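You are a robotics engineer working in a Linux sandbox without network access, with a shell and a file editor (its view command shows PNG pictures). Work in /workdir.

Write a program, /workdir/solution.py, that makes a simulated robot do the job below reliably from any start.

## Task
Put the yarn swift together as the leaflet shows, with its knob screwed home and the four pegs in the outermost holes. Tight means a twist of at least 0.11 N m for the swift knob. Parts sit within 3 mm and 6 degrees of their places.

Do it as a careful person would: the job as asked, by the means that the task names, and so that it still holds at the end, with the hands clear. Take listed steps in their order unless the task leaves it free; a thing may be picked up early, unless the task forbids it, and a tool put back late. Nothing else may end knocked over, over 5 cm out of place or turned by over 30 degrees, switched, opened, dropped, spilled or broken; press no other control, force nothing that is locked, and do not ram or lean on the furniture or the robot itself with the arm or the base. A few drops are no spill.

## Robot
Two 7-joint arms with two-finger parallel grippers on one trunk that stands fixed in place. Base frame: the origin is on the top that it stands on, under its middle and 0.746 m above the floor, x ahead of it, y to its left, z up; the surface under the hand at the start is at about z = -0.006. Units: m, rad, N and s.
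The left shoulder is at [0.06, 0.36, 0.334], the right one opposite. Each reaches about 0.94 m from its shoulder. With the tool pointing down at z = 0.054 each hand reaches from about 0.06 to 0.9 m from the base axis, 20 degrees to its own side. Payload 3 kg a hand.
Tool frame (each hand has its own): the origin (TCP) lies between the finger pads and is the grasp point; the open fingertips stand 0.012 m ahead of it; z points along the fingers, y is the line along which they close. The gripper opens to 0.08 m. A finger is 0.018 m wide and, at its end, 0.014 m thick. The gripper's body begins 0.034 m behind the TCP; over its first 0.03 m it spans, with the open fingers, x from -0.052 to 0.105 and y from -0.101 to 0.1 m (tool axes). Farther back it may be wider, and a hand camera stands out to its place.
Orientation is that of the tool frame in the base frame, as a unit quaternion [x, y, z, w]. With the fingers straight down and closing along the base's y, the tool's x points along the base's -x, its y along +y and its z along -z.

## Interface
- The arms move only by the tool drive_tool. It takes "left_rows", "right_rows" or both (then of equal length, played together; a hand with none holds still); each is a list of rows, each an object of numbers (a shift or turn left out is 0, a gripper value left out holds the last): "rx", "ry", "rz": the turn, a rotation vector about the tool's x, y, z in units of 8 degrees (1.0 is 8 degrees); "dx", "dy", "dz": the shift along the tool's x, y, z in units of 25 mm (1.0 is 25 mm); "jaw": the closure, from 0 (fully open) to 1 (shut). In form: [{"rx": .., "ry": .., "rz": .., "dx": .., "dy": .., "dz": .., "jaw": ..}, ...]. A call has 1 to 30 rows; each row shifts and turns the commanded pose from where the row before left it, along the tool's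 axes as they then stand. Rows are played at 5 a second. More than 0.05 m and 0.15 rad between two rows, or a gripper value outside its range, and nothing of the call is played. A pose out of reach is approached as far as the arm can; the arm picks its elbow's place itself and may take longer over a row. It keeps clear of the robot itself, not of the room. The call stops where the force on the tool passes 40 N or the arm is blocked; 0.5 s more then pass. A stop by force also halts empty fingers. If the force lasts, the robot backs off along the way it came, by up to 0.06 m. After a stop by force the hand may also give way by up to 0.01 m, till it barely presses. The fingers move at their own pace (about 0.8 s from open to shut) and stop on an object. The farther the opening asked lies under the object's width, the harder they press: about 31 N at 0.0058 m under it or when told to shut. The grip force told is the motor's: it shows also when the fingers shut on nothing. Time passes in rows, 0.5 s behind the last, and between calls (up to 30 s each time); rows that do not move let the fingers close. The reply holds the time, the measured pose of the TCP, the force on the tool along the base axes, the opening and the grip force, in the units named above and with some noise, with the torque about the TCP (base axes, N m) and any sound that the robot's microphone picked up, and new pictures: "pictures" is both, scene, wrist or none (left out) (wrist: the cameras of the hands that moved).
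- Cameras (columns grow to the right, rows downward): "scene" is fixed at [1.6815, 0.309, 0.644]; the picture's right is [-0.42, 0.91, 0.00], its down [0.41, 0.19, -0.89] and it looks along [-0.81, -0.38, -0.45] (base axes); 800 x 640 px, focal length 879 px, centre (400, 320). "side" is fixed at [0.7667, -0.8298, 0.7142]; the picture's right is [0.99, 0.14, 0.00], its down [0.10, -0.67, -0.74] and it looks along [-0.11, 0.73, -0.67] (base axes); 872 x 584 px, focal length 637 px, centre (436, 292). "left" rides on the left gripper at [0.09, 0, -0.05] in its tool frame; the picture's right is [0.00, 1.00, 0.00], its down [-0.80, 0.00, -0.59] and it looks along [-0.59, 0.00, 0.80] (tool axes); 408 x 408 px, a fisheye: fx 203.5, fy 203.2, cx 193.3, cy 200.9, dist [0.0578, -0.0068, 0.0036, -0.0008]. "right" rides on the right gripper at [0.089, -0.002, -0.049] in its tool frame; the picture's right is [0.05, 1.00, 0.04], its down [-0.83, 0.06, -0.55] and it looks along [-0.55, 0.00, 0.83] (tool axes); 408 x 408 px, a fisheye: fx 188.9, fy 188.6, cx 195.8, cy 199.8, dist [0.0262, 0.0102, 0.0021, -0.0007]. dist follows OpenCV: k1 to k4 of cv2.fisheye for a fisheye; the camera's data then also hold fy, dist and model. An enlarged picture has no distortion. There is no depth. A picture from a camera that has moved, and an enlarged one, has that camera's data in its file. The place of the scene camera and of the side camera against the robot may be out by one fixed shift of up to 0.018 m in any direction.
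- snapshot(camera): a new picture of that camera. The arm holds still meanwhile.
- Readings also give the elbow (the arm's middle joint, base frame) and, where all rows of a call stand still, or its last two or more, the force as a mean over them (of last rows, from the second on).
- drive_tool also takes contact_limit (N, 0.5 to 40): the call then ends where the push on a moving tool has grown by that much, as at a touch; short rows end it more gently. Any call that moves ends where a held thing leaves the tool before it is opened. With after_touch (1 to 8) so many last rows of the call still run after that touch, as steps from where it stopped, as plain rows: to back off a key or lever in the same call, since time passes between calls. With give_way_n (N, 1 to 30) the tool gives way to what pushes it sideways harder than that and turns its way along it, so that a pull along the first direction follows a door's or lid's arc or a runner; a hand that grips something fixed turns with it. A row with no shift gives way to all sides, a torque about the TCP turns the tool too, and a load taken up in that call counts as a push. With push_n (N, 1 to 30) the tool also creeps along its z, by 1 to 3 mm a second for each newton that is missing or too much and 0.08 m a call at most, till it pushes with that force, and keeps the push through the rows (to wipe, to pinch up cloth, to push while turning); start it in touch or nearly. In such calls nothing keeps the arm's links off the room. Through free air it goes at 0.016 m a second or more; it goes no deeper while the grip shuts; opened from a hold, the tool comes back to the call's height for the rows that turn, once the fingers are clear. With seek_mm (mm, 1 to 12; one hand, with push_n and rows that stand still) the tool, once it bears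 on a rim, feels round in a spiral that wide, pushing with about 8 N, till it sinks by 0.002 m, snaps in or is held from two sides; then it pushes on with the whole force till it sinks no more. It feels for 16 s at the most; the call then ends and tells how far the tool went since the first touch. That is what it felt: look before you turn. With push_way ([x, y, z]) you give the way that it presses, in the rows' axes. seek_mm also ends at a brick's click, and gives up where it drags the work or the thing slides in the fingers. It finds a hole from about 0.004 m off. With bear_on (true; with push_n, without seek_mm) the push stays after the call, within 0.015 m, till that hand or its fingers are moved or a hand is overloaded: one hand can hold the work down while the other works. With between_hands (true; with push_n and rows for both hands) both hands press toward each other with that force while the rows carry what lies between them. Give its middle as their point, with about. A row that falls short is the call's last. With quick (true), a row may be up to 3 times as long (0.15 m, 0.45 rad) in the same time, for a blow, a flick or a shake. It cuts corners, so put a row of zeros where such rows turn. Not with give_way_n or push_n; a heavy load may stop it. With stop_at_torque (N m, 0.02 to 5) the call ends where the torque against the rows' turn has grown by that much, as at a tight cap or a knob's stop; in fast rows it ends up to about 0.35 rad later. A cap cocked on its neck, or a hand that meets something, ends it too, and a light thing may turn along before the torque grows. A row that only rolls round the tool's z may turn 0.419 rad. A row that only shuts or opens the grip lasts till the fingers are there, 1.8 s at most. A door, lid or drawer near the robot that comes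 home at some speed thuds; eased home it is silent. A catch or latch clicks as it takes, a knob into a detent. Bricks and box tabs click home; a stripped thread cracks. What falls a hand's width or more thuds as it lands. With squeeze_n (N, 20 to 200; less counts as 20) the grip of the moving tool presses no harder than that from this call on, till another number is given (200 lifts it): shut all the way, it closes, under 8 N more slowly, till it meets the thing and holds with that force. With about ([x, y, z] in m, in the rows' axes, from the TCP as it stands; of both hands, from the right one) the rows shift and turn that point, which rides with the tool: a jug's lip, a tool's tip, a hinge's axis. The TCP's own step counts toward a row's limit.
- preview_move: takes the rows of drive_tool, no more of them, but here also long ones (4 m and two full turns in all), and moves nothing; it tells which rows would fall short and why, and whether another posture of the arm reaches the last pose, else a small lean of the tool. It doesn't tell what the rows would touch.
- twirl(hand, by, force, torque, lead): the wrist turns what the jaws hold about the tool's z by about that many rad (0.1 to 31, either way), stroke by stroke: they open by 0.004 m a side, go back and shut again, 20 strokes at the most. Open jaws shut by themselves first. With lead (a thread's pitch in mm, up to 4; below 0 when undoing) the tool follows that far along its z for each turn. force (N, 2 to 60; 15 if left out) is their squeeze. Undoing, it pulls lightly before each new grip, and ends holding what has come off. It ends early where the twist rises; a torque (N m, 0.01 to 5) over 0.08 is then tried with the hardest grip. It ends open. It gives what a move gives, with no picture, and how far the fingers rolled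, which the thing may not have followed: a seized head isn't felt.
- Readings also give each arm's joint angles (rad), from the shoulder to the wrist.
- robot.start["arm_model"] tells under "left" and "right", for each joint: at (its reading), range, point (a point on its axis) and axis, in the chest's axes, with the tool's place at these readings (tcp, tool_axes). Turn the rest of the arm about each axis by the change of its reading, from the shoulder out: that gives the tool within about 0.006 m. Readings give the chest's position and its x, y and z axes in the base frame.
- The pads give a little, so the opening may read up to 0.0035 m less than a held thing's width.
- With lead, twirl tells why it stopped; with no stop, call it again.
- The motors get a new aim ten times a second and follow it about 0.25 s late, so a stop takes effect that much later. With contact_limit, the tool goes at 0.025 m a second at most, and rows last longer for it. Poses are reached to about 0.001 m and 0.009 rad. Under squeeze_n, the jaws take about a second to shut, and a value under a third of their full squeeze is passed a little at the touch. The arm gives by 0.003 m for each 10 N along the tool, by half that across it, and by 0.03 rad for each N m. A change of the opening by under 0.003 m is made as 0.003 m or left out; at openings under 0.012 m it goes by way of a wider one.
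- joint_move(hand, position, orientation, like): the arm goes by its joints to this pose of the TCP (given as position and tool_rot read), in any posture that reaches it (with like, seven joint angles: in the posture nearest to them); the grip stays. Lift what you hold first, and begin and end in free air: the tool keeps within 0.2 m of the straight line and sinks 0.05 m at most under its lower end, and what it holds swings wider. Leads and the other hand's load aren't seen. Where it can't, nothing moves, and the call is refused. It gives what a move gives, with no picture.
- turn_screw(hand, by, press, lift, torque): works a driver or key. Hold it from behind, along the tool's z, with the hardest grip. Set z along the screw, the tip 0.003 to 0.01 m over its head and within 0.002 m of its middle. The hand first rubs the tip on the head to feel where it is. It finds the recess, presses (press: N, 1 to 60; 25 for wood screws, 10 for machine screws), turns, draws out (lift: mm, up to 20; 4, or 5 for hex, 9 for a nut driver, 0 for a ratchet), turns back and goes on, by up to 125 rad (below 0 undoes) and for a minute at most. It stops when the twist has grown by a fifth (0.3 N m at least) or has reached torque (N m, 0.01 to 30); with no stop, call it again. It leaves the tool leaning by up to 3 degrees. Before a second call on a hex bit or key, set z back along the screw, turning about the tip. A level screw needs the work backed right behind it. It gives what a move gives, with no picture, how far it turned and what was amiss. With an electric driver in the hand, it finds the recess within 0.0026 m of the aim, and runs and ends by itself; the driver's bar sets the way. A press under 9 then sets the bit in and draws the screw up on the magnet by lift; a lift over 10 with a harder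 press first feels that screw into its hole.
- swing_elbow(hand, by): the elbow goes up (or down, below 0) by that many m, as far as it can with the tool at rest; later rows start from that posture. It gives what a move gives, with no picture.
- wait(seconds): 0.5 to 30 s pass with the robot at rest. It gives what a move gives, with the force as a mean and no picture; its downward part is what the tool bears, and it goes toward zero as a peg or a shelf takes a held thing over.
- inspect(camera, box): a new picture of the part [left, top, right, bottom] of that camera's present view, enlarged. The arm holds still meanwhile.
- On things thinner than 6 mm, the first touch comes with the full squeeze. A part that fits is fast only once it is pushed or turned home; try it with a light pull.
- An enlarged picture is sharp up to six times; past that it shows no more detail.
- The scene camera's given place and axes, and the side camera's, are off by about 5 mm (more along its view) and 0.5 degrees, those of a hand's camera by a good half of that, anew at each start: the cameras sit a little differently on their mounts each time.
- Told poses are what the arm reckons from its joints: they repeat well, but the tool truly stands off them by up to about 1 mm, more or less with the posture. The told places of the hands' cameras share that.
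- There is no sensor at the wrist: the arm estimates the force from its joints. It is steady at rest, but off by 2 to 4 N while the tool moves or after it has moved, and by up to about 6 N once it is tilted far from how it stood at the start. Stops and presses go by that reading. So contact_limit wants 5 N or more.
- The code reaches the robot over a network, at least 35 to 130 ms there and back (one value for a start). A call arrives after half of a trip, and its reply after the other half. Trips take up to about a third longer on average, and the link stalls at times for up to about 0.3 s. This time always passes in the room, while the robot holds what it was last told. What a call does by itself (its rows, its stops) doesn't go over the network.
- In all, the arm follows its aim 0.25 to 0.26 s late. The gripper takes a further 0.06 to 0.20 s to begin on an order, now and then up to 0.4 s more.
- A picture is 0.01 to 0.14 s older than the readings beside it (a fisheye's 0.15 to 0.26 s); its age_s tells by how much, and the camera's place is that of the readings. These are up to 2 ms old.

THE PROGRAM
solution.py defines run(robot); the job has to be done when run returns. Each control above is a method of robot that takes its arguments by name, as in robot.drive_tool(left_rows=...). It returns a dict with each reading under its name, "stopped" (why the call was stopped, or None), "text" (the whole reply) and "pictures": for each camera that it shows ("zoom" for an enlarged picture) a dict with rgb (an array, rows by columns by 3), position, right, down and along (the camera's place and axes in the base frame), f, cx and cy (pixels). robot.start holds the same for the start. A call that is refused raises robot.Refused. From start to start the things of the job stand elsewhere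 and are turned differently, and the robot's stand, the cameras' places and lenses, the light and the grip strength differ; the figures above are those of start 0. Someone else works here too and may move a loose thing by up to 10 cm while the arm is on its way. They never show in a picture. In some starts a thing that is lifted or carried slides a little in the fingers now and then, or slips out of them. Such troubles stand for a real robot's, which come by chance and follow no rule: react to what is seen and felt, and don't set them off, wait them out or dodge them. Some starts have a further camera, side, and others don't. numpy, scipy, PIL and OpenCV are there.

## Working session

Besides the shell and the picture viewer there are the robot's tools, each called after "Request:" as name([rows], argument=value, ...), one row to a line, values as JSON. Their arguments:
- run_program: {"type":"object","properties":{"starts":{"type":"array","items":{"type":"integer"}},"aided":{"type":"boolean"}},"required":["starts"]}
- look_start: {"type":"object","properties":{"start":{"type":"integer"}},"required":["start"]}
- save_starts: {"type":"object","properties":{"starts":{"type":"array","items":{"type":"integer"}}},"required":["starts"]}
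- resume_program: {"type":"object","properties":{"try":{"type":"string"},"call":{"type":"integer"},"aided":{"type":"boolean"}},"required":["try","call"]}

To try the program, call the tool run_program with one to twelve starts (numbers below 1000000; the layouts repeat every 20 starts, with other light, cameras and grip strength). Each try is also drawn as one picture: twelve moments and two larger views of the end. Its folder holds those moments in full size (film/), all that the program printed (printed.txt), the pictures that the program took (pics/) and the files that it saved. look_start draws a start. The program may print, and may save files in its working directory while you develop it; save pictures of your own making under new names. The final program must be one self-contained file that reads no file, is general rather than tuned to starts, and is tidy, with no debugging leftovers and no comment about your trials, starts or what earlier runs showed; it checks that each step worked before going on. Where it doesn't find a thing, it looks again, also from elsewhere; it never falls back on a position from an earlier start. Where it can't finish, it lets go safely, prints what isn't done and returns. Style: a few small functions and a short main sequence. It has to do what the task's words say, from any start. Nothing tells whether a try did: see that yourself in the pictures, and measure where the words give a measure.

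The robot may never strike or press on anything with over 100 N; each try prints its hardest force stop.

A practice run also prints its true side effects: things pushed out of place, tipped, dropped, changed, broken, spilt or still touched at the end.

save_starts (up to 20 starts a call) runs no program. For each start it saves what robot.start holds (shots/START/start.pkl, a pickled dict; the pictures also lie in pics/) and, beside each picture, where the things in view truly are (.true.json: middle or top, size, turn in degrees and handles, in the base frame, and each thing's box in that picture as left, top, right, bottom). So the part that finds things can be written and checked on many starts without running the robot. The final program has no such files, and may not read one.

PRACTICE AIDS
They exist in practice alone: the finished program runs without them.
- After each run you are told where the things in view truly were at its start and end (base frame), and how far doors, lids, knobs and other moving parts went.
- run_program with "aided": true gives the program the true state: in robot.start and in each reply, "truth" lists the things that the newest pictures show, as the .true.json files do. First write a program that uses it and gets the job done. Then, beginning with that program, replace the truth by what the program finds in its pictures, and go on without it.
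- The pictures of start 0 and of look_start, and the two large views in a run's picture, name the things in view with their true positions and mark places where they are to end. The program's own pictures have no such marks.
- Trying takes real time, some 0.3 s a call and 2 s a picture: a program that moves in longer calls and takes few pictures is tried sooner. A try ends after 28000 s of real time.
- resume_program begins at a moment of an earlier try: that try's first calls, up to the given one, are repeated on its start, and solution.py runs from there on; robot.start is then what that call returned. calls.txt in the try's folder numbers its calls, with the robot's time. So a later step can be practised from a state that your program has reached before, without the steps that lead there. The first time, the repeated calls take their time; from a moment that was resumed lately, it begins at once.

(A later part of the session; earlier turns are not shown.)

```bash
cd /workdir && cat src/65_look.py src/70_plan.py
```

```text
# ---------------------------------------------------------------- keeping track of things

SLIDE = np.array([3, 3, 0.5]) * MM
SPIN = np.array([0.1, 0.1, 4]) * DEG
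ROLLS = {"spacer": (90,), "ring": (90,), "knob": (55, 90, 170), "peg": (89,)}


def measure(bench, part, views, shifts=3 * MM, turns=5 * DEG):
    """Correct a part's pose by pictures; False if it is not about where it was."""
    found = best_fit(fit(part, views, bench.others(part), share * shifts, share * turns)
                     for share in (0.4, 1, 1, 2))
    if found.support > 0.52:
        part.pose = found.part.pose
    return found.support > 0.52


def is_seen(bench, part, views):
    return fit(part, views, bench.others(part), 1.5 * MM, 1.5 * DEG).support > 0.45


def lay_down(bench, part, views):
    """Take a loose part to lie flat if the pictures agree, and never below the floor."""
    floor = bench.obstacles().floor
    level = part.at(turn_about(part.centre, swing(part.axes[:, 2], Z)) @ part.pose)
    level.pose = above(level.pose, (floor(level.cloud) - level.cloud[:, 2]).max())
    flat = fit(level, views, bench.others(part), SLIDE, SPIN)
    if flat.support > fit(part, views, bench.others(part), MM, DEG).support - 0.04:
        part.pose = flat.part.pose
    part.pose = above(part.pose, (floor(part.cloud) - part.cloud[:, 2]).max(initial=0))


def survey(bench, stations, height=0.38, spin=0.0):
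    """Overlapping pictures of the board and its surroundings, and whole pictures."""
    tiles, wholes = [], []
    for hand, along in itertools.product(bench.hands, stations):
        point = apply(bench.board.pose, along * X)
        if hand is bench.nearest_hand(point) or norm((point - hand.shoulder)[:2]) < 0.86:
            go_to_view(bench, hand, point, height, spin)
            tiles += [hand.look(point + side * bench.board.axes[:, 1], 0.18) for side in (-0.12, 0.12)]
            wholes.append(hand.look())
    return tiles, wholes


def calibrate_on_foot(bench, hand, foot):
    """Refine a camera's mount, and the kit's size and height, by views all round the foot."""
    views = []
    for spin in (-90 * DEG, 0, 90 * DEG):
        go_to_view(bench, hand, foot.point(SPINDLE_TOP * Z), 0.08, spin)
        views += hand.look_at(foot, 0.006)
    found = best_fit(fit(foot, views, bench.others(foot), stretch=0.02, mount=(0.4 * MM, 0.3 * DEG))
                     for _ in range(6))
    if found.support < 0.65:
        raise Trouble("the spindle foot is not where it was")
    hand.mount = found.correction @ hand.mount
    foot.pose, foot.scale = found.part.pose, found.part.scale
    bench.board.pose[2, 3], bench.board.scale = foot.pose[2, 3], foot.scale


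def find_workplace(bench, spin):
    """Find the board, the leaflet behind it and the spindle foot on it; the foot."""
    scene = bench.robot.snapshot(camera="scene")["pictures"]["scene"]
    bench.board = find_board(View(scene, camera_pose(scene), np.eye(4)), shift(0.65 * X))
    hand = bench.nearest_hand(bench.board.centre)
    go_to_view(bench, hand, bench.board.centre, 0.45, spin)
    bench.board = board = find_board(hand.look(), bench.board.pose)
    tiles, wholes = survey(bench, (-0.2, 0, 0.2), 0.38, spin)
    leaflet = find_leaflet(board, wholes)
    feet = [fit(found.part, tiles, stretch=0.02) for height in (-6 * MM, 6 * MM) for found in
            search([resting(FOOT, 0, board.scale)], tiles, [], above(board.pose, height))[:3]]
    if leaflet.support < 0.55 or best_fit(feet).support < 0.4:
        raise Trouble("the leaflet or the spindle foot cannot be seen")
    if board.local(leaflet.part.centre)[1] < 0:
        board.pose = board.pose @ turn(np.pi * Z)
    bench.things = [leaflet.part, best_fit(feet).part]
    return bench.things[-1]


def get_bearings(bench, spin):
    """Calibrate both hand cameras and find the work."""
    for hand in bench.hands:
        hand.drive(above(hand.aim, 0.4 - hand.aim[2, 3]) @ turn(spin * Z))
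        hand.rest()
        if not hand.calibrate_on_pads():
            raise Trouble(f"the {hand.side} camera does not make out its fingers")
    foot = find_workplace(bench, spin)
    for hand in reversed(bench.hands):
        calibrate_on_foot(bench, hand, foot)
    bench.swift = [foot]


def locate_board(bench, views):
    """Fit the board's outline, and place the peg rack that is part of it."""
    board = best_fit(fit(bench.board, views, bench.things, np.array([reach, reach, 0]) * MM, 1.5 * DEG * Z)
                     for reach in (3, 6, 6, 12, 12)).part
    rack = Part(RACK, board.pose @ shift(RACK_ON_BOARD * board.scale * MM), board.scale)
    bench.board, bench.things = board, bench.others(*bench.loose(RACK)) + [rack]


def locate_swift(bench, views):
    """Find the swift anew, by its topmost bar, if it is not where it was."""
    bar = bench.mounted(FOOT, CROSS, LOWER_ARM, UPPER_ARM)[-1]
    if is_seen(bench, bar, views):
        return
    found = search([resting(bar.kind, 0, bar.scale)], views, bench.loose(LEAFLET, RACK),
                   above(bench.board.pose, bar.kind.seat * bar.scale * MM))
    if not found or found[0].support < 0.45:
        raise Trouble("the swift cannot be found")
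    moved = found[0].part
    yaw = wrap(heading(moved.axes[:, 0]) - heading(bar.axes[:, 0]), np.pi)
    change = shift((moved.centre - bar.centre) * [1, 1, 0]) @ turn_about(bar.centre, yaw * Z)
    for part in bench.swift:
        part.pose = change @ part.pose


def missing_kinds(bench):
    kinds = [CROSS, LOWER_ARM, UPPER_ARM, SPACER, RING, KNOB, PEG]
    return [kind for kind in kinds
            for _ in range((4 if kind is PEG else 1) - sum(part.kind is kind for part in bench.things))]


def find_upright(bench, kind, views):
    found = search([resting(kind, 0, bench.board.scale)], views, bench.things, bench.board.pose)
    return found[0].part if found and found[0].support > 0.56 else None


def find_fallen(bench, kind, views):
    """Look closely at the places where a part may lie on any of its sides."""
    rolls = (0, *ROLLS.get(kind.name, (90, 180, 270)))
    models = [resting(kind, roll * DEG, bench.board.scale) for roll in rolls]
    for guess, *_ in search(models, views, bench.things, above(bench.board.pose, -3 * MM))[:3]:
        hand, size, close = bench.nearest_hand(guess.centre), guess.shape.size * MM, []
        for spin in (-35 * DEG, 35 * DEG):
            go_to_view(bench, hand, guess.centre, 0.2 + size / 3, spin)
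            close.append(hand.look(guess.centre, size / 2 + 0.02))
        floor = shift([*guess.centre[:2], bench.obstacles().floor(guess.centre)])
        found = best_fit([fit(guess, close, bench.things, turns=10 * DEG)]
                         + search(models, close, bench.things, floor, (size, size)))
        if found.support > 0.6:
            return found.part
    return None


def take_stock(bench):
    """Look over the bench, from more sides if need be, until every part is accounted for."""
    views = []
    for height, spin in ((0.38, 0), (0.32, 50 * DEG), (0.32, -50 * DEG)):
        tiles, wholes = survey(bench, (-0.33, -0.11, 0.1, 0.3), height, spin)
        if not views:
            locate_board(bench, wholes)
            locate_swift(bench, tiles)
            for part in bench.loose(*STACK, PEG) + bench.mounted(PEG):
                if not bench.holder(part) and not is_seen(bench, part, tiles):
                    bench.forget(part)
        views += tiles
        for find in (find_upright, find_fallen):
            for kind in missing_kinds(bench):
                if part := find(bench, kind, views):
                    lay_down(bench, part, views)
                    bench.things.append(part)
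        if not missing_kinds(bench):
            return
    raise Trouble(f"the {missing_kinds(bench)[0].name} cannot be found")


# ---------------------------------------------------------------- choosing a grasp

Plan = namedtuple("Plan", "cost hand grip")
NO_PLAN = Plan(np.inf, None, None)
Seat = namedtuple("Seat", "anchors place ledges")
STANDOFF = 0.07
HOVER = 0.035


def seat_of(bench, kind, hole=0):
    """Where a part belongs: the parts that it is placed by, its pose in the frame of the
    last of them, and the heights above that at which it may catch."""
    foot, size = bench.swift[0], bench.board.scale * MM
    ledges = [height * size for height in kind.ledges]
    across = turn((kind in (CROSS, UPPER_ARM)) * np.pi / 2 * Z)
    arms = bench.mounted(LOWER_ARM, UPPER_ARM)
    if kind is PEG and len(arms) == 2:
        place = np.array([OUTER_HOLE * (-1) ** (hole // 2), 0, PEG.seat - LOWER_ARM.seat])
        return Seat([arms[hole % 2]], shift(place * size), ledges)
    if kind is UPPER_ARM and arms:
        return Seat([foot, arms[0]], across, ledges)
    return Seat([foot], shift(kind.seat * size * Z) @ across, ledges)


def pose_of(seat):
    return seat.anchors[-1].pose @ seat.place if seat.anchors else seat.place


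def open_seats(bench, kind):
    """The seat for a kind of part; for a peg the empty holes, the farthest from the rack first."""
    seats = [seat_of(bench, kind, hole) for hole in range(4 if kind is PEG else 1)]
    seats.sort(key=lambda seat: -distance(pose_of(seat), bench.loose(RACK)[0].pose))
    return [seat for seat in seats
            if all(distance(peg.pose, pose_of(seat)) > 0.06 for peg in bench.mounted(PEG))]


def hover_height(seat):
    return max(seat.ledges, default=0) + HOVER


def jaw_gap(part):
    return (part.kind.width * part.scale + 13) * MM


def holds(part):
    """Tool poses on a part, in its frame, each with what speaks against it; the best first."""
    boxes = np.concatenate([hand_boxes(jaw_gap(part)), CAMERA_BOXES])
    options = []
    for (x, z, cost), pitch in itertools.product(part.kind.grips, range(-60, 61, 15)):
        hold = shift(np.array([x, 0, z]) * part.scale * MM) @ turn(pitch * DEG * Y) @ POINT_DOWN
        if box_distance(part.at(inv(hold)).cloud / MM, boxes).min() > 2:
            options.append((cost + (pitch / 30) ** 2, hold))
    return sorted(options, key=lambda option: option[0])


def approach_cost(hand, tool, gap, rise, obstacles, limit):
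    """How tight it is to bring the hand straight down to a pose; infinite above the limit."""
    tools = [shift(height * Z) @ tool for height in np.linspace(0, rise, 4)]
    room = np.inf
    for pose in tools:
        room = min(room, obstacles.hand_room(pose, gap)) if hand.arm.may_reach(pose) else 0
        if room < 1.2 * MM or 12 * MM / (room + 3 * MM) > limit:
            return np.inf
    postures = [hand.arm.solve(pose) for pose in (tools[0], tools[-1])]
    if any(joints is None for joints in postures) or obstacles.arm_room(hand.arm, postures[0]) < 0.015:
        return np.inf
    twist = abs(postures[0][6] - hand.arm.limits[6].mean())
    return 12 * MM / (room + 3 * MM) + 0.1 / (min(map(hand.arm.room, postures)) + 0.04) + 0.05 * twist


def best_spin(hand, part, hold, rise, obstacles, limit):
    """Among the turns that leave a part alike, the one that suits a hold best, and its cost."""
    best, period = (np.inf, np.eye(4)), part.kind.period or 15 * DEG
    for angle in np.arange(0, 2 * np.pi - 1e-6, period):
        spin = turn(angle * Z)
        cost = approach_cost(hand, part.pose @ spin @ hold, jaw_gap(part), rise, obstacles, limit)
        if cost < limit:
            best, limit = (cost, spin), cost
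    return best


def plan_transfer(hands, part, seat, obstacles, limit=12.0):
    """The best way to take a part so that it can be lowered into a seat, or NO_PLAN."""
    def placing(hand, hold, limit):
        if part.kind is KNOB and seat.anchors and hold[2, 2] > -np.cos(3 * DEG):
            return np.inf
        return best_spin(hand, part.at(pose_of(seat)), hold, hover_height(seat), obstacles, limit)[0]

    best = NO_PLAN
    for hand in hands:
        if hand.load is part:
            return Plan(0, hand, hand.grip) if placing(hand, hand.grip, limit) < limit else NO_PLAN
    for (cost, hold), hand in itertools.product(holds(part), hands):
        if cost > limit - 0.6:
            break
        taking, spin = best_spin(hand, part, hold, STANDOFF, obstacles, limit - cost - 0.3)
        if taking < limit and (total := cost + taking + placing(hand, hold, limit - cost - taking)) < limit:
            best, limit = Plan(total, hand, spin @ hold), total
    return best


def parts_to_come(bench, kind):
    """The parts that are still to be mounted before one of this kind, as they will sit."""
    earlier = itertools.takewhile(lambda other: other is not kind, STACK[len(bench.swift):])
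    return [Part(other, pose_of(seat_of(bench, other)), bench.board.scale) for other in earlier]


def is_handy(bench, part, pose):
    """Whether a part at that pose is out of the swift's way and can be mounted in its turn."""
    to_come = parts_to_come(bench, part.kind)
    gone = bench.loose(*(other.kind for other in to_come))
    obstacles = Obstacles(bench.board, bench.others(part, *gone) + to_come)
    if Obstacles(bench.board, to_come).part_room(part.at(above(pose, 0.01))) < 5 * MM and to_come:
        return False
    return any(plan_transfer(bench.hands, part.at(pose), seat, obstacles, 7.0) is not NO_PLAN
               for seat in open_seats(bench, part.kind))


def free_spots(bench, part):
    """Poses in which a part could lie on the board, the roomiest and nearest first."""
    crowd = Obstacles(bench.board, bench.others(part) + parts_to_come(bench, RING))
    lying = resting(part.kind, 89 * DEG * (part.kind is PEG), part.scale).pose
    yaws = np.arange(0, np.pi * (1 + (part.kind is PEG)), 30 * DEG) if part.shape.size > 90 else [0]
    spots = []
    for along, across, yaw in itertools.product(np.arange(-8, 9) * 0.04, np.arange(-4, 5) * 0.028, yaws):
        spot = part.at(bench.board.pose @ shift([along, across, 0]) @ turn(yaw * Z) @ lying)
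        room = crowd.part_room(spot.at(above(spot.pose, 2 * MM)))
        if room > 0.015 and np.mean(crowd.floor(spot.cloud) < bench.board.pose[2, 3] - MM) < 0.2:
            reach = min(abs(norm((spot.centre - hand.shoulder)[:2]) - 0.52) for hand in bench.hands)
            spots.append((0.2 * reach - room + RANDOM.uniform(0, 0.01), spot.pose))
    return [pose for _, pose in sorted(spots, key=lambda spot: spot[0])]


def spot_aside(bench, part):
    """A free spot that a part can be moved to and mounted from, or None."""
    seats = (Seat([], pose, []) for pose in free_spots(bench, part)[:30] if is_handy(bench, part, pose))
    obstacles = bench.obstacles(part)
    return next((seat for seat in seats
                 if plan_transfer(bench.hands, part, seat, obstacles) is not NO_PLAN), None)
```

```bash
cd /workdir && cat src/80_moves.py src/90_job.py tail_log.py tail_dev.py
```

```text
# ---------------------------------------------------------------- handling parts

TOUCH = 7


def approach(bench, part, seat):
    """Bring a hand over a part and measure it there; the plan for taking it, or NO_PLAN."""
    plan = plan_transfer(bench.hands, part, seat, bench.obstacles(part))
    for _ in range(4):
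        if plan is NO_PLAN or plan.hand.load:
            return plan
        hand = plan.hand
        bench.travel(hand, above(part.pose @ plan.grip, STANDOFF))
        hand.rest()
        views = hand.look_at(part, 0.008)
        if not measure(bench, part, views):
            if part not in bench.swift:
                bench.forget(part)
            raise Trouble(f"the {part.kind.name} is not where it was")
        lay_down(bench, part, views)
        grasp, obstacles = part.pose @ plan.grip, bench.obstacles(part)
        if approach_cost(hand, grasp, jaw_gap(part), STANDOFF, obstacles, np.inf) == np.inf:
            plan = plan_transfer(bench.hands, part, seat, obstacles)
        elif distance(above(grasp, STANDOFF), hand.aim) < 0.008:
            return plan
    return NO_PLAN


def reach_for(part, plan):
    """Lower the open fingers round a part."""
    hand, grasp = plan.hand, part.pose @ plan.grip
    hand.set_gap(jaw_gap(part))
    hand.drive(shift(0.05 * unit(Z - grasp[2, 1] * grasp[:3, 1])) @ grasp)
    hand.drive(grasp, 0.025, contact_limit=TOUCH)
    if distance(hand.tool, grasp) > 2.5 * MM:
        raise Trouble(f"the fingers met something beside the {part.kind.name}")


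def take(part, plan):
    hand = plan.hand
    reach_for(part, plan)
    hand.set_gap(0)
    if abs(hand.gap - part.kind.width * part.scale * MM) > 3.5 * MM:
        raise Trouble(f"the fingers missed the {part.kind.name}")
    hand.load, hand.grip = part, plan.grip
    hand.drive(above(hand.aim, 0.11), 0.06)


def check_load(bench, hand):
    part = hand.load
    if hand.gap < 0.6 * part.kind.width * MM:
        hand.load = None
        bench.forget(part)
        raise Trouble(f"the {part.kind.name} slipped out of the fingers")


def measure_load(bench, hand):
    """Measure how the held part sits in the fingers."""
    hand.rest()
    check_load(bench, hand)
    part = hand.load
    views = hand.look_at(part)
    if not measure(bench, part, views):
        views = hand.look_at(part, 0.025)
        slides = (shift(RANDOM.normal(0, 6 * MM, 3) * [1, 0, 1]) @ turn(RANDOM.normal(0, 12 * DEG) * Y)
                  for _ in range(60))
        part.pose = best_fit(fit(part.at(hand.tool @ slide @ inv(hand.grip)), views)
                             for slide in slides).part.pose
        if not measure(bench, part, views):
            raise Trouble(f"the {part.kind.name} sits badly in the fingers")
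    hand.grip = inv(part.pose) @ views[0].tool


def measure_seat(bench, hand, seat):
    return all([measure(bench, anchor, hand.look_at(anchor), SLIDE, SPIN) for anchor in seat.anchors])


def carry(bench, hand, seat):
    """Bring the load over a seat, where the camera sees both; the seat as turned for this grip."""
    check_load(bench, hand)
    part, height = hand.load, hover_height(seat)
    cost, spin = best_spin(hand, part.at(pose_of(seat)), hand.grip, height, bench.obstacles(part), np.inf)
    if cost == np.inf:
        raise Trouble(f"the {part.kind.name} cannot be put there as it is held")
    hover = above(pose_of(seat) @ spin @ hand.grip, height)
    if part.kind.period == np.pi and seat.anchors:
        hover = hover @ shift(0.045 * np.sign(hover[:3, 1] @ (hand.shoulder - hover[:3, 3])) * Y)
    bench.travel(hand, hover)
    measure_load(bench, hand)
    if not measure_seat(bench, hand, seat):
        raise Trouble("the swift is not where it was")
    return seat._replace(place=seat.place @ spin)


def lower_past(bench, hand, seat, ledge):
    """Wiggle the load down past a height at which it may catch, and try anew while it does."""
    for misses in range(6):
        goal = pose_of(seat) @ hand.grip
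        hand.drive(above(goal, ledge + 3 * MM), 0.025, contact_limit=TOUCH)
        hand.drive(above(goal, max(ledge - 4 * MM, 0)), 0.002, (0.7 + 0.3 * misses) * MM, contact_limit=TOUCH)
        measure_load(bench, hand)
        if hand.load.pose[2, 3] - pose_of(seat)[2, 3] < max(ledge - 2 * MM, 1.3 * MM):
            return True
        hand.drive(above(hand.aim, 4 * MM))
        hand.rest()
        measure_seat(bench, hand, seat)
    return False


def let_go(hand, rise):
    hand.set_gap(hand.gap + 0.012)
    hand.load = None
    hand.drive(above(hand.aim, rise), 0.08)
    hand.rest()


def draw_nearer(bench, bar):
    """Slide a bar that lies too far off toward the robot, with the fingertips on one end."""
    ends = [bar.point(bar.shape.bounds[1] * [side * 0.8, 0, 1]) for side in (-1, 1)]
    end = min(ends, key=lambda end: norm(end - bench.nearest_hand(end).shoulder))
    hand, obstacles = bench.nearest_hand(end), bench.obstacles(bar)
    outward = unit((end - hand.shoulder) * [1, 1, 0])
    facing = shift(end) @ turn(heading(outward) * Z)
    for lean in (20, 24, 28, 32, 36):
        tool = facing @ turn(-lean * DEG * Y) @ POINT_DOWN @ shift(-FINGER_CORNER)
        if hand.arm.solve(shift(5 * MM * outward) @ tool) is not None:
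            break
    pull = next((pull for pull in np.arange(0, 0.1, 0.01)
                 if obstacles.hand_room(shift(-pull * outward) @ tool, 0) < 0.015), 0.1)
    if pull < 0.02 or norm((end - hand.shoulder)[:2]) < 0.7:
        raise Trouble(f"no hand can get at the {bar.kind.name}")
    bench.travel(hand, above(tool, 0.03))
    hand.set_gap(0)
    hand.drive(above(tool, -6 * MM), 0.008, contact_limit=TOUCH)
    hand.drive(above(hand.aim, -2 * MM))
    hand.drive(shift(-pull * outward) @ hand.aim, 0.02)
    let_go(hand, STANDOFF)
    bench.forget(bar)


def transfer(bench, part, seat):
    """Take a part, lower it into a seat and measure it there; False if that is out of reach."""
    plan = approach(bench, part, seat)
    if plan is NO_PLAN:
        return False
    hand = plan.hand
    if not hand.load:
        take(part, plan)
    seat = carry(bench, hand, seat)
    hand.drive(above(pose_of(seat) @ hand.grip, hover_height(seat) - 0.015))
    if not seat.anchors:
        hand.drive(pose_of(seat) @ hand.grip, 0.012, contact_limit=TOUCH)
        hand.rest()
    elif not all(lower_past(bench, hand, seat, ledge) for ledge in [*seat.ledges, 0]):
        raise Trouble(f"the {part.kind.name} keeps catching")
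    elif part.kind is KNOB:
        hand.twirl(7)
    let_go(hand, max(hover_height(seat), STANDOFF))
    if not measure(bench, part, hand.look_at(part)):
        bench.forget(part)
        raise Trouble(f"the {part.kind.name} did not stay where it was put")
    return True


# ---------------------------------------------------------------- the job

TIGHT = 0.15


def is_seated(part, seat):
    error = inv(pose_of(seat)) @ part.pose
    twist = wrap(heading(error[:3, 0]), np.pi) if part.kind.period == np.pi else 0
    thread = (KNOB.seat - KNOB_HOME) * MM if part.kind is KNOB else 0
    return (norm(error[:2, 3]) < 2.7 * MM and -thread - 2.5 * MM < error[2, 3] < 2 * MM
            and error[2, 2] > np.cos(5 * DEG) and abs(twist) < 4 * DEG)


def make_way(bench):
    """Move the parts that would be under the swift or out of reach when their turn comes."""
    for part in sorted(bench.loose(*STACK, PEG), key=lambda part: not bench.holder(part)):
        if bench.holder(part) and part.kind is STACK[len(bench.swift)]:
            return
        if bench.holder(part) or not is_handy(bench, part, part.pose):
            if spot := spot_aside(bench, part):
                transfer(bench, part, spot)


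def mount(bench, kind):
    """Put a loose part of a kind into its seat, by way of a free spot if need be."""
    parts = [hand.load for hand in bench.hands if hand.load] or bench.loose(kind)
    for seat in open_seats(bench, kind):
        part = min(parts, key=lambda part: plan_transfer(bench.hands, part, seat, bench.obstacles(part)).cost)
        if part.kind is kind and (is_seated(part, seat) or transfer(bench, part, seat)):
            if not is_seated(part, seat):
                raise Trouble(f"the {kind.name} does not sit right")
            return bench.swift.append(part)
    spot = spot_aside(bench, parts[0])
    if not spot and parts[0].kind.period == np.pi and not bench.holder(parts[0]):
        draw_nearer(bench, parts[0])
        raise Trouble(f"the {kind.name} lay too far off and was drawn nearer")
    if not spot or not transfer(bench, parts[0], spot):
        raise Trouble(f"no hand can bring the {kind.name} to its place")
    return mount(bench, kind)


def twist_knob(hand):
    """Turn the knob on a little, bearing down so that the feet stay; the twist that it took."""
    hand.set_gap(0)
    hand.play([{}] * 6 + [{"rz": 0.5 / 8}] * 10, push_n=5)
    hand.rest()
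    loaded = hand.reading("moment")[2]
    hand.set_gap(hand.gap + 0.012)
    hand.aim = hand.tool
    return loaded - hand.reading("moment")[2]


def screw_home(bench):
    """Run the knob down its thread, then tighten it until the twist has twice read high enough."""
    foot, knob = bench.mounted(FOOT, KNOB)
    plan = approach(bench, knob, seat_of(bench, KNOB))
    if plan is NO_PLAN:
        raise Trouble("the knob cannot be reached")
    hand = plan.hand
    reach_for(knob, plan)
    for _ in range(10):
        at_seat = hand.twirl(10)
        hand.rest()
        if not measure(bench, knob, hand.look_at(knob), 2 * MM, np.array([1, 1, 15]) * DEG):
            raise Trouble("the knob is not where it was")
        if at_seat and foot.local(knob.pose[:3, 3])[2] < KNOB_HOME + 2:
            break
        hand.drive(shift((knob.pose @ plan.grip - hand.aim)[:3, 3]) @ hand.aim)
    else:
        raise Trouble("the knob does not run down its thread")
    twists = []
    while sum(twist >= TIGHT for twist in twists) < 2:
        if len(twists) == 24:
            raise Trouble("the knob does not get tight")
        twists.append(twist_knob(hand))
    bench.tight = True
    let_go(hand, STANDOFF)


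def check_result(bench):
    """See from above that the knob and all pegs are still in their places."""
    middle = bench.swift[0].centre
    hand = bench.nearest_hand(middle)
    go_to_view(bench, hand, middle, 0.3)
    for part in bench.mounted(KNOB, PEG):
        if not is_seen(bench, part, hand.look_at(part)):
            raise Trouble(f"a {part.kind.name} has left its place")


def assemble(bench, attempt):
    if not bench.swift:
        get_bearings(bench, 0.4 * np.sin(2 * attempt))
    take_stock(bench)
    for kind in STACK[len(bench.swift):]:
        if kind in (CROSS, LOWER_ARM):
            make_way(bench)
        mount(bench, kind)
    if not bench.tight:
        screw_home(bench)
    while bench.loose(PEG):
        mount(bench, PEG)
    check_result(bench)


def back_off(bench):
    """Draw the hands up from the work, leaving behind anything but a known load."""
    for hand in bench.hands:
        hand.rest()
        with suppress(Trouble):
            if hand.load:
                check_load(bench, hand)
        if hand.aim[2, 3] < 0.2:
            if not hand.load:
                hand.set_gap(hand.gap + 0.012)
            hand.drive(above(hand.aim, 0.11), 0.06)


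def finish(bench):
    """Put down what is still held and take the hands away."""
    for hand in bench.hands:
        with suppress(Trouble):
            if hand.load:
                any(transfer(bench, hand.load, Seat([], pose, [])) for pose in free_spots(bench, hand.load))
        with suppress(Trouble):
            bench.park(hand)


def run(robot):
    bench = Bench(robot)
    for attempt in range(12):
        try:
            assemble(bench, attempt)
            print("The swift is assembled, with its knob tight and four pegs in the outer holes.")
            break
        except Trouble as trouble:
            print(f"Looking again, as {trouble}.")
            back_off(bench)
    else:
        undone = [kind.name for kind in STACK[max(len(bench.swift), 1):]]
        undone += ["tightening"] * (not bench.tight) + ["peg"] * (4 - len(bench.mounted(PEG)))
        print("Not done:", ", ".join(undone or ["the last check"]))
    finish(bench)
import pickle as _pickle, time as _time
np.set_printoptions(suppress=True,linewidth=200)
LOG=[]; _NV=[0]
def _show(p): return f"{p.kind.name} {(p.pose[:3,3]/MM).round(1)} tilt {(p.pose[:2,2]/DEG).round(1)} yaw {heading(p.pose[:3,0])/DEG:.1f}"
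def _delta(a,b): return f"d {((b[:3,3]-a[:3,3])/MM).round(2)} r {(rotvec_of(b@inv(a))/DEG).round(2)}"
_measure=measure; _best_fit=best_fit; _last=[None]
def best_fit(fits):
    _last[0]=_best_fit(fits); return _last[0]
def measure(bench,part,views,*a,**k):
    before=part.pose; ok=_measure(bench,part,views,*a,**k); f=_last[0]
    print(f'  #{len(LOG)} measure {ok} {f.support:.2f}',_show(f.part),_delta(before,f.part.pose))
    LOG.append(dict(kind=part.kind.name,scale=part.scale,before=before,after=f.part.pose,support=f.support,args=a,views=[v.number for v in views],others=[(o.kind.name,o.pose,o.scale) for o in bench.others(part)]))
    return ok
_look=Hand.look; VIEWS=[]
def look(self,*a,**k):
    v=_look(self,*a,**k); v.number=len(VIEWS)
    VIEWS.append(({k:x for k,x in v.picture.items() if k!='rgb'},v.tool,v.mount,self.gap,self.side)); return v
Hand.look=look
_drive=Hand.drive
def drive(self,goal,*a,**k):
    ok=_drive(self,goal,*a,**k)
    print(f"  t{self.reply['time_s']} drive {self.side} {ok} {(goal[:3,3]/MM).round()} {_delta(goal,self.tool)} F {self.reading('wrist_force')} gap {self.gap/MM:.1f} {self.reply['stopped'] or ''} {self.reply.get('sound') or ''}")
    return ok
Hand.drive=drive
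_jump=Hand.jump
def jump(self,goal):
    _jump(self,goal)
    print(f"  t{self.reply['time_s']} jump {self.side} {(goal[:3,3]/MM).round()} yaw {heading(-goal[:3,0])/DEG:.0f} lean {np.arccos(min(1,-goal[2,2]))/DEG:.0f} gap {self.gap/MM:.1f} dq {abs(self.arm.solve(goal)-self.reading('joint angles')).max():.2f}")
Hand.jump=jump
_set_gap=Hand.set_gap
def set_gap(self,g,*a,**k):
    _set_gap(self,g,*a,**k); print(f"  t{self.reply['time_s']} gap {g/MM:.1f} -> {self.gap/MM:.1f} grip {self.reading('grasp_force')} F {self.reading('wrist_force')} {self.reply['stopped'] or ''}")
Hand.set_gap=set_gap
def dump():
    _pickle.dump((LOG,VIEWS),open('log.pkl','wb')); print('\n'*3000)
import traceback as _tb
def _wrap(name,fmt):
    f=globals()[name]
    def g(*a,**k):
        t=_time.process_time(); print('>>',name,*[x.kind.name if isinstance(x,Part) else x.name for x in a if isinstance(x,(Part,Kind))])
        r=f(*a,**k)
        if fmt: print('<<',name,fmt(r,*a),f'cpu {_time.process_time()-t:.1f}')
        return r
    globals()[name]=g
_pl=lambda r,*a: 'NO_PLAN' if r is NO_PLAN else f'{r.hand.side} {r.cost:.1f} {(r.grip[:3,3]/MM).round()} pitch {np.arccos(-r.grip[2,2].clip(-1,1))/DEG:.0f}'
for _n,_f in dict(approach=_pl,take_stock=None,find_workplace=lambda r,*a:_show(r)+f' {r.scale:.3f}',calibrate_on_foot=lambda r,b,h,f:f'{_last[0].support:.2f} {_delta(np.eye(4),_last[0].correction)} {_show(f)} {f.scale:.4f}',
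    locate_board=lambda r,b,v:f'{_last[0].support:.2f} '+_show(b.board),spot_aside=lambda r,*a:r and (r.place[:3,3]/MM).round(),transfer=lambda r,b,p,s:f'{r} {_show(p)} off {(inv(pose_of(s))@p.pose)[:3,3].round(4)/MM}',
    draw_nearer=None,twist_knob=lambda r,*a:round(r,2),screw_home=None,check_result=None,find_fallen=lambda r,*a:r and _show(r),
    search=lambda r,*a:' | '.join(f'{f.support:.2f} {_show(f.part)}' for f in r[:2]),find_leaflet=lambda r,*a:f'{r.support:.2f} {_show(r.part)}').items(): _wrap(_n,_f)
_twirl=Hand.twirl
def twirl(self,*a):
    r=_twirl(self,*a); print(f"  t{self.reply['time_s']} twirl {r} rolled {self.reply.get('fingers rolled')} strokes {self.reply.get('strokes')} {self.reply['stopped']}"); return r
Hand.twirl=twirl
_lp=lower_past
def lower_past(b,h,s,l):
    print(f'  ledge {l/MM:.0f}'); return _lp(b,h,s,l)
def is_seen(bench,part,views,_f=is_seen):
    r=_f(bench,part,views); print('  seen',r,part.kind.name,round(fit(part,views,bench.others(part),1.5*MM,1.5*DEG).support,2)); return r
def _truth(robot):
    for t in robot.snapshot(camera='scene').get('truth',[]): print('TRUTH',t['name'],t['centre'],t.get('yaw'),t.get('tilt'))
def back_off(bench,_f=back_off):
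    _f(bench); _truth(bench.robot)
_run=run
def run(robot):
    try: _run(robot)
    except Exception: print('CRASH'); _tb.print_exc(file=__import__('sys').stdout)
    _truth(robot); print('CPU',_time.process_time()); dump()
```

```bash
cd /workdir && sed -n 290,436p runs/019_start14/printed.txt | cut -c1-230
```

```text
>> transfer knob
>> approach knob
  t442.8 jump right [ 370. -540.  380.] yaw -0 lean 0 gap 40.0 dq 0.00
  t446.0 jump left [ 485. -143.  170.] yaw -37 lean 0 gap 46.8 dq 0.02
  t447.0 jump left [ 485. -143.   86.] yaw -37 lean 0 gap 46.8 dq 0.03
  #46 measure True 0.90 knob [ 485.3 -143.1   -1.2] tilt [-0.   0.1] yaw 23.3 d [-0.06  0.12 -0.08] r [-0.18 -0.01 -0.16]
<< approach left 2.8 [ 0.  0. 17.] pitch 0 cpu 0.5
  t449.6 gap 43.6 -> 43.7 grip 0.1 F [-0.2 -0.2  0.5] 
  t450.3 drive left True [ 485. -143.   65.] d [ 0.43 -0.18  0.32] r [ 0.15  0.08 -0.01] F [-0.4 -1.   0.7] gap 43.7  
  t453.1 drive left True [ 485. -143.   15.] d [ 0.43 -0.18  0.22] r [ 0.15  0.08 -0.01] F [-0.6  0.   0.1] gap 43.7  
  t454.7 gap 0.0 -> 29.9 grip 30.7 F [-1.1 -0.3  0.7] 
  t457.3 drive left True [ 485. -143.  125.] d [ 0.3   0.51 -0.3 ] r [0.17 0.11 0.03] F [0.4 0.5 0.3] gap 29.9  
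  t458.4 jump left [ 486. -143.  170.] yaw -37 lean 0 gap 29.9 dq 0.04
  t460.8 jump left [623. -94. 170.] yaw -97 lean 0 gap 29.9 dq 0.03
  t461.6 jump left [623. -94. 142.] yaw -97 lean 0 gap 29.9 dq 0.03
  #47 measure True 0.77 knob [623.  -93.6 125. ] tilt [-0.2  0. ] yaw -36.8 d [ 0.35  0.61 -0.56] r [ 0.13 -0.2   0.12]
  #48 measure True 0.76 spindle foot [622.7 -94.9  -1.6] tilt [ 0.1 -0. ] yaw -126.8 d [ 0.1  -0.43  0.13] r [ 0.02  0.02 -0.06]
  t463.8 drive left True [623. -95. 128.] d [ 0.18 -0.62  0.33] r [ 0.13 -0.19  0.1 ] F [-0.3 -0.1  1. ] gap 29.9  
  ledge 0
  t465.1 drive left True [623. -95. 111.] d [ 0.38  0.18 -0.17] r [ 0.13 -0.19  0.1 ] F [0.1 0.6 1. ] gap 29.9  
  t467.3 drive left True [623. -95. 108.] d [ 0.18 -0.02  0.63] r [ 0.13 -0.19  0.1 ] F [1.  1.  0.3] gap 29.9  
  #49 measure True 0.76 knob [623.  -95.2  91.2] tilt [ 0.1 -0. ] yaw -36.6 d [-0.11 -0.22 -0.23] r [-0.12  0.23  0.15]
  t511.4 twirl False rolled 6.999 strokes 6 None
  t512.3 gap 58.3 -> 58.5 grip 0.1 F [-0.3 -0.1  0.2] 
  t513.9 drive left True [622. -95. 176.] d [0.2 0.2 0.2] r [0. 0. 0.] F [ 0.3 -0.6  0.1] gap 58.5  
  #50 measure True 0.57 knob [621.6 -95.9  86.9] tilt [0.2 0.3] yaw -37.5 d [-1.37 -0.73 -4.3 ] r [-0.33  0.08 -0.9 ]
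<< transfer True knob [621.6 -95.9  86.9] tilt [0.2 0.3] yaw -37.5 off [ 1.5 -0.4 -4. ] cpu 1.2
>> screw_home
>> approach knob
  t517.1 jump left [622. -96. 174.] yaw -97 lean 0 gap 58.5 dq 0.02
  #51 measure True 0.89 knob [622.3 -95.   88.5] tilt [0.2 0.3] yaw -48.5 d [0.67 0.86 1.68] r [ -0.02  -0.05 -11.01]
<< approach left 1.6 [ 0.  0. 17.] pitch 0 cpu 0.6
  t519.2 gap 43.6 -> 43.4 grip 0.0 F [0.3 0.2 1.1] 
  t520.2 drive left True [622. -95. 155.] d [ 0.19 -0.04  0.78] r [ 0.14 -0.02  0.09] F [-1.1  0.5  1. ] gap 43.4  
  t522.9 drive left True [622. -95. 105.] d [ 0.08 -0.07  0.08] r [ 0.14 -0.02 -0.  ] F [0.1 0.2 0.7] gap 43.4  
  t588.5 twirl False rolled 9.774 strokes 8 None
  #52 measure True 0.84 knob [622.5 -94.8  86.9] tilt [0.1 0.1] yaw -40.7 d [ 0.23  0.21 -1.63] r [ 0.22 -0.07  7.79]
  t590.4 drive left True [623. -95. 104.] d [-0.12 -0.22  0.21] r [-0.  0.  0.] F [-0.5 -0.4 -0.7] gap 47.1  
  t637.3 twirl False rolled 10.001 strokes 5 None
  #53 measure True 0.86 knob [622.7 -94.9  85. ] tilt [0. 0.] yaw -44.1 d [ 0.26 -0.08 -1.86] r [ 0.03 -0.1  -3.41]
  t639.2 drive left True [623. -95. 102.] d [ 0.95 -0.43  0.07] r [-0.09 -0.13  0.  ] F [-0.6  0.3  1.2] gap 47.1  
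  t696.6 twirl False rolled 10.001 strokes 7 None
  #54 measure True 0.78 knob [622.6 -93.6  83.8] tilt [0. 0.] yaw -47.7 d [-0.19  1.31 -1.27] r [ 0.01  0.02 -3.64]
  t698.5 drive left True [623. -94. 100.] d [0.04 0.06 0.04] r [-0.    0.   -0.11] F [0.1 0.4 0.1] gap 47.3  
  t712.8 twirl True rolled 0.559 strokes 2 the twist at the wrist rose to the torque asked for
  #55 measure True 0.83 knob [622.2 -93.4  83.5] tilt [-0.  0.] yaw -55.0 d [-0.31  0.22 -0.27] r [ 0.02 -0.05 -7.26]
>> twist_knob
  t715.1 gap 0.0 -> 30.4 grip 31.4 F [-1.2  1.2  0.5] 
  t721.3 gap 42.4 -> 42.4 grip 0.0 F [-0.8  0.9  0.8] 
<< twist_knob 0.08 cpu 0.0
>> twist_knob
  t722.7 gap 0.0 -> 30.4 grip 30.9 F [-0.5  2.   1.1] 
  t728.9 gap 42.4 -> 42.4 grip 0.0 F [-0.8  0.1  0.3] 
<< twist_knob 0.14 cpu 0.0
>> twist_knob
  t730.5 gap 0.0 -> 30.4 grip 30.8 F [-0.7  0.9  0.6] 
  t736.3 gap 42.4 -> 42.4 grip 0.1 F [-0.6  0.5  0.9] 
<< twist_knob 0.13 cpu 0.0
>> twist_knob
  t738.0 gap 0.0 -> 30.7 grip 30.8 F [-0.8  0.5  0.9] 
  t744.2 gap 42.7 -> 42.6 grip 0.1 F [-0.7  0.4  0.5] 
<< twist_knob 0.18 cpu 0.0
>> twist_knob
  t745.9 gap 0.0 -> 30.7 grip 30.9 F [-0.5  1.1  0.7] 
  t752.0 gap 42.7 -> 42.6 grip 0.1 F [-0.3  0.1  0.7] 
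<< twist_knob 0.27 cpu 0.0
  t753.0 gap 54.6 -> 54.6 grip 0.1 F [-0.3  0.2  0.7] 
  t754.5 drive left True [624. -95. 168.] d [-0.5  0.  -2.2] r [ 0.33 -0.04 -0.81] F [-0.3  1.  -0.7] gap 54.6  
>> transfer peg
>> approach peg
  t759.3 jump left [749. 199. 170.] yaw -127 lean 0 gap 54.6 dq 0.01
  t760.1 jump left [749. 199. 134.] yaw -127 lean 0 gap 54.6 dq 0.02
  #56 measure True 0.87 peg [748.9 197.8  -1.2] tilt [-0.4 -0.5] yaw 53.2 d [-0.56 -0.77  0.5 ] r [ 0.52 -0.35  0.  ]
<< approach left 1.3 [ 0.  0. 66.] pitch 0 cpu 0.7
  t762.5 gap 26.0 -> 25.7 grip 0.0 F [0.1 1.2 1.7] 
  t763.2 drive left True [748. 197. 114.] d [0.63 0.2  0.45] r [-0.16  0.07  0.  ] F [0.  1.3 0. ] gap 25.7  
  t765.8 drive left True [748. 197.  64.] d [ 0.72 -0.2  -0.25] r [-0.16  0.07  0.  ] F [-0.5 -0.5  1.1] gap 25.7  
  t766.9 gap 0.0 -> 12.7 grip 31.1 F [-0.7 -0.4  1. ] 
  t769.5 drive left True [748. 197. 174.] d [-0.19  0.1  -0.41] r [-0.1   0.21  0.  ] F [-0.7  0.4 -0.4] gap 12.7  
  t770.5 jump left [748. 197. 220.] yaw -127 lean 0 gap 12.7 dq 0.02
  t772.8 jump left [ 541. -207.  220.] yaw -97 lean 0 gap 12.7 dq 0.05
  t773.7 jump left [ 541. -207.  175.] yaw -97 lean 0 gap 12.7 dq 0.05
  #57 measure True 0.91 peg [ 541.7 -205.   111.2] tilt [-0.1 -1.2] yaw 83.4 d [0.35 1.16 1.98] r [ 0.87 -0.09 -0.  ]
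  #58 measure True 0.93 lower arm [623.3 -94.8  57.6] tilt [ 0.1 -0.1] yaw 49.3 d [-0.19  0.04 -0.07] r [-0.01  0.01 -4.14]
  t776.1 drive left True [ 533. -201.  158.] d [ 0.68 -0.21  0.15] r [-0.24 -0.06  0.04] F [-0.7  0.7  0.8] gap 12.7  
  ledge 15
  t777.4 drive left True [ 533. -201.  141.] d [ 0.38  0.19 -0.35] r [-0.06  0.09  0.2 ] F [-0.4  0.6  1.2] gap 12.7  
  t781.6 drive left True [ 533. -201.  134.] d [ 0.28 -0.41  0.75] r [-0.15  0.01  0.2 ] F [-0.3  0.3  0.9] gap 12.7  
  #59 measure True 0.89 peg [ 533.  -200.3   70.9] tilt [ 0.2 -0.2] yaw 79.5 d [-0.05  0.54 -0.11] r [ 0.27  0.09 -0.  ]
  ledge 0
  t783.9 drive left True [ 533. -201.  126.] d [ 0.04 -0.43  1.19] r [ 0.06 -0.01  0.29] F [ 0.2 -0.9  2.9] gap 12.7  
  t786.0 drive left True [ 533. -201.  123.] d [-0.06 -0.13  1.09] r [0.07 0.15 0.29] F [ 0.1 -0.4  3.5] gap 12.7  
  #60 measure True 0.90 peg [ 532.6 -200.6   60.4] tilt [0.3 0. ] yaw 79.6 d [ 0.03 -0.31 -0.27] r [-0.17 -0.    0.  ]
  t788.5 gap 24.7 -> 24.7 grip 0.2 F [0.2 0.2 0.9] 
  t790.1 drive left True [ 533. -201.  193.] d [0.23 0.07 0.51] r [ 0.07 -0.03  0.26] F [0.3 0.9 0.5] gap 24.7  
  #61 measure True 0.90 peg [ 532.9 -200.4   66.7] tilt [3.2 3.8] yaw 79.7 d [0.32 0.2  6.28] r [-3.74  2.9   0.02]
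<< transfer True peg [ 532.9 -200.4   66.7] tilt [3.2 3.8] yaw 79.7 off [ 0.1 -0.2  7.1] cpu 2.0
Looking again, as the peg does not sit right.
  t794.6 gap 36.7 -> 36.9 grip 0.0 F [0.2 1.1 1. ] 
  t797.1 drive left True [ 533. -201.  303.] d [0.53 0.38 0.2 ] r [ 0.07 -0.03  0.26] F [ 0.1  1.2 -0.1] gap 36.9  
TRUTH cross foot [0.623, -0.094, 0.01] -39.0 0
TRUTH turned spacer [0.624, -0.094, 0.04] -121.0 0
TRUTH swift arm [0.624, -0.094, 0.067] -131.0 0
TRUTH swift arm [0.624, -0.094, 0.067] -41.0 180
TRUTH nylon ring [0.624, -0.094, 0.079] -169.0 0
TRUTH skein peg [0.675, 0.098, 0.046] 53.0 0
TRUTH skein peg [0.7, 0.132, 0.046] 53.0 0
TRUTH skein peg [0.725, 0.165, 0.046] 53.0 0
TRUTH skein peg [0.536, -0.196, 0.114] 71.0 5
TRUTH swift knob [0.623, -0.094, 0.094] -3.0 0
TRUTH spindle foot [0.623, -0.094, 0.046] 49.0 0
TRUTH green project board [0.65, -0.114, 0.004] 53.0 0
TRUTH yarn swift leaflet [0.325, 0.053, 0.124] 51.0 0
>> take_stock
  t800.1 jump left [370. 540. 380.] yaw -0 lean 0 gap 36.9 dq 0.00
  t801.7 jump right [ 367. -375.  378.] yaw -3 lean 0 gap 40.0 dq 0.00
  t802.8 gap 80.0 -> 80.1 grip 0.0 F [1.  0.6 0.9] 
  t805.6 jump right [ 502. -226.  378.] yaw 17 lean 0 gap 80.1 dq 0.02
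  t808.8 jump right [633. -71. 378.] yaw 27 lean 0 gap 80.1 dq 0.02
  t813.1 jump right [ 370. -540.  380.] yaw -0 lean 0 gap 80.1 dq 0.00
  t816.7 jump left [ 411. -306.  378.] yaw -62 lean 0 gap 36.9 dq 0.04
  t817.9 gap 80.0 -> 79.8 grip 0.1 F [0.5 0.3 1.9] 
  t821.6 jump left [ 525. -143.  378.] yaw -47 lean 0 gap 79.8 dq 0.02
  t824.1 jump left [637.   8. 378.] yaw -31 lean 0 gap 79.8 dq 0.01
  t826.6 jump left [748. 150. 378.] yaw -17 lean 0 gap 79.8 dq 0.01
>> locate_board
<< locate_board 0.97 board [ 646.9 -114.7   -1.8] tilt [0. 0.] yaw 53.3 cpu 0.5
  seen True upper arm 0.91
  seen True peg 0.87
  seen True peg 0.81
  seen True peg 0.84
  seen True peg 0.81
>> transfer peg
>> approach peg
  t834.2 jump left [ 537. -196.  202.] yaw -85 lean 5 gap 79.8 dq 0.03
  #62 measure True 0.91 peg [ 533.2 -200.6   66.9] tilt [3.3 3.8] yaw 79.7 d [ 0.29 -0.19  0.26] r [-0.03  0.1  -0.01]
<< approach left 0.8 [ 0.  0. 66.] pitch 0 cpu 0.7
  t837.0 gap 26.0 -> 25.7 grip 0.1 F [-0.4  0.8  1. ] 
  t837.8 drive left True [ 540. -196.  182.] d [-0.41 -0.32  0.2 ] r [0.02 0.07 0.14] F [0.1 0.2 0.7] gap 25.7  
  t841.1 drive left True [ 537. -196.  132.] d [-0.11  0.33  0.  ] r [ 0.1  -0.    0.14] F [0.1 0.2 1.4] gap 25.7  
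  t842.2 gap 0.0 -> 13.0 grip 30.6 F [0.  0.1 1.2] 
  t844.7 drive left True [ 537. -196.  242.] d [0.68 0.19 0.83] r [0.   0.08 0.22] F [ 0.   0.4 -2.8] gap 13.0  
  t845.9 jump left [ 533. -200.  175.] yaw -101 lean 0 gap 12.7 dq 0.01
  #63 measure True 0.90 peg [ 532.4 -202.8  110.5] tilt [0.8 2.1] yaw 64.3 d [-1.03 -3.06  0.71] r [-2.37  0.86 -0.  ]
  #64 measure False 0.48 lower arm [624.1 -95.3  57.6] tilt [ 0.1 -0.1] yaw 49.1 d [ 0.84 -0.55 -0.01] r [ 0.    0.   -0.21]
Looking again, as the swift is not where it was.
  t852.2 drive left True [ 533. -200.  285.] d [-0.18  0.2   0.58] r [-0.03  0.21 -0.06] F [-0.4  0.2 -0.5] gap 12.7  
```

```bash
cd /workdir && sed -n 250,274p runs/019_start4/printed.txt | cut -c1-230; grep TRUTH runs/019_start4/printed.txt | head -14
```

```text
>> transfer knob
>> approach knob
  t411.0 jump right [ 591. -415.   87.] yaw 29 lean 0 gap 40.3 dq 0.00
  #40 measure True 0.93 knob [ 590.7 -414.4   -0.2] tilt [-0.1 -0.1] yaw 58.8 d [-0.18  0.29  0.24] r [ 0.07 -0.06 -0.68]
<< approach right 1.3 [ 0.  0. 17.] pitch 0 cpu 0.4
  t413.3 gap 44.5 -> 44.4 grip 0.0 F [ 0.4  1.3 -0.3] 
  t414.1 drive right True [ 591. -414.   67.] d [-0.25 -0.27 -0.31] r [-0.06  0.23  0.14] F [ 0.8  0.5 -0.1] gap 44.4  
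  t416.6 drive right True [ 591. -414.   17.] d [ 0.05 -0.27 -0.01] r [-0.06  0.23  0.14] F [0.3 0.1 0.3] gap 44.4  
  t418.3 gap 0.0 -> 31.4 grip 43.7 F [0.3 0.2 0.5] 
  t420.9 drive right True [ 591. -414.  127.] d [ 0.05  0.07 -0.07] r [-0.1   0.34  0.11] F [ 0.1  1.4 -1.3] gap 31.4  
  t423.4 jump right [630. -64. 147.] yaw 59 lean 0 gap 31.4 dq 0.02
  #41 measure True 0.89 knob [630.1 -64.8 129.2] tilt [-0.4 -0.3] yaw 89.5 d [ 0.37 -0.22 -0.21] r [ 0.15 -0.2   0.17]
  #42 measure True 0.90 spindle foot [630.2 -63.9  -0.6] tilt [-0.  0.] yaw -120.5 d [0.19 0.22 0.01] r [-0.  0.  0.]
  t426.4 drive right True [630. -63. 132.] d [0.09 0.28 0.03] r [-0.22  0.18  0.13] F [0.7 0.1 0.5] gap 31.4  
  ledge 0
  t427.8 drive right True [630. -63. 115.] d [ 0.09  0.48 -0.27] r [-0.22  0.18  0.13] F [-1.1  0.2  0.9] gap 31.4  
  t429.9 drive right True [630. -63. 112.] d [0.39 0.08 0.43] r [-0.22  0.18  0.13] F [ 0.8  0.6 -0.4] gap 31.1  
  #43 measure True 0.88 knob [629.5 -65.1  94.1] tilt [-0.3  0.1] yaw 93.1 d [-0.95 -1.33 -0.98] r [ 0.12 -0.49  3.51]
  t476.4 twirl False rolled 6.999 strokes 6 None
  t477.6 gap 60.5 -> 60.3 grip 0.0 F [-0.1  0.6 -0.3] 
  t479.2 drive right True [627. -62. 181.] d [ 0.  -0.4 -0.2] r [0. 0. 0.] F [ 0.   0.9 -1.7] gap 60.3  
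  #44 measure True 0.86 knob [626.9 -62.2  93.3] tilt [-0.  -0.1] yaw 83.9 d [-2.64  2.93 -0.85] r [ 0.27  0.28 -9.18]
<< transfer True knob [626.9 -62.2  93.3] tilt [-0.  -0.1] yaw 83.9 off [ 0.3 -3.6 -1.4] cpu 1.0
Looking again, as the knob does not sit right.
  t482.5 gap 72.3 -> 72.2 grip 0.0 F [-0.1  0.7 -1.2] 
TRUTH cross foot [0.627, -0.062, 0.011] -32.0 0
TRUTH turned spacer [0.627, -0.062, 0.042] -80.0 0
TRUTH swift arm [0.628, -0.062, 0.07] -123.0 0
TRUTH swift arm [0.627, -0.062, 0.07] -33.0 180
TRUTH nylon ring [0.627, -0.062, 0.082] -155.0 0
TRUTH skein peg [0.661, 0.14, 0.049] 146.0 0
TRUTH skein peg [0.662, 0.188, 0.047] -46.0 0
TRUTH skein peg [0.705, 0.214, 0.049] -74.0 0
TRUTH skein peg [0.727, 0.251, 0.049] 60.0 0
TRUTH swift knob [0.627, -0.062, 0.104] 159.0 0
TRUTH spindle foot [0.627, -0.062, 0.048] 57.0 0
TRUTH green project board [0.659, -0.081, 0.004] 60.0 0
TRUTH teal t-shirt [0.37, 0.531, 0.02] None None
TRUTH yarn swift leaflet [0.311, 0.077, 0.125] 76.0 0
```

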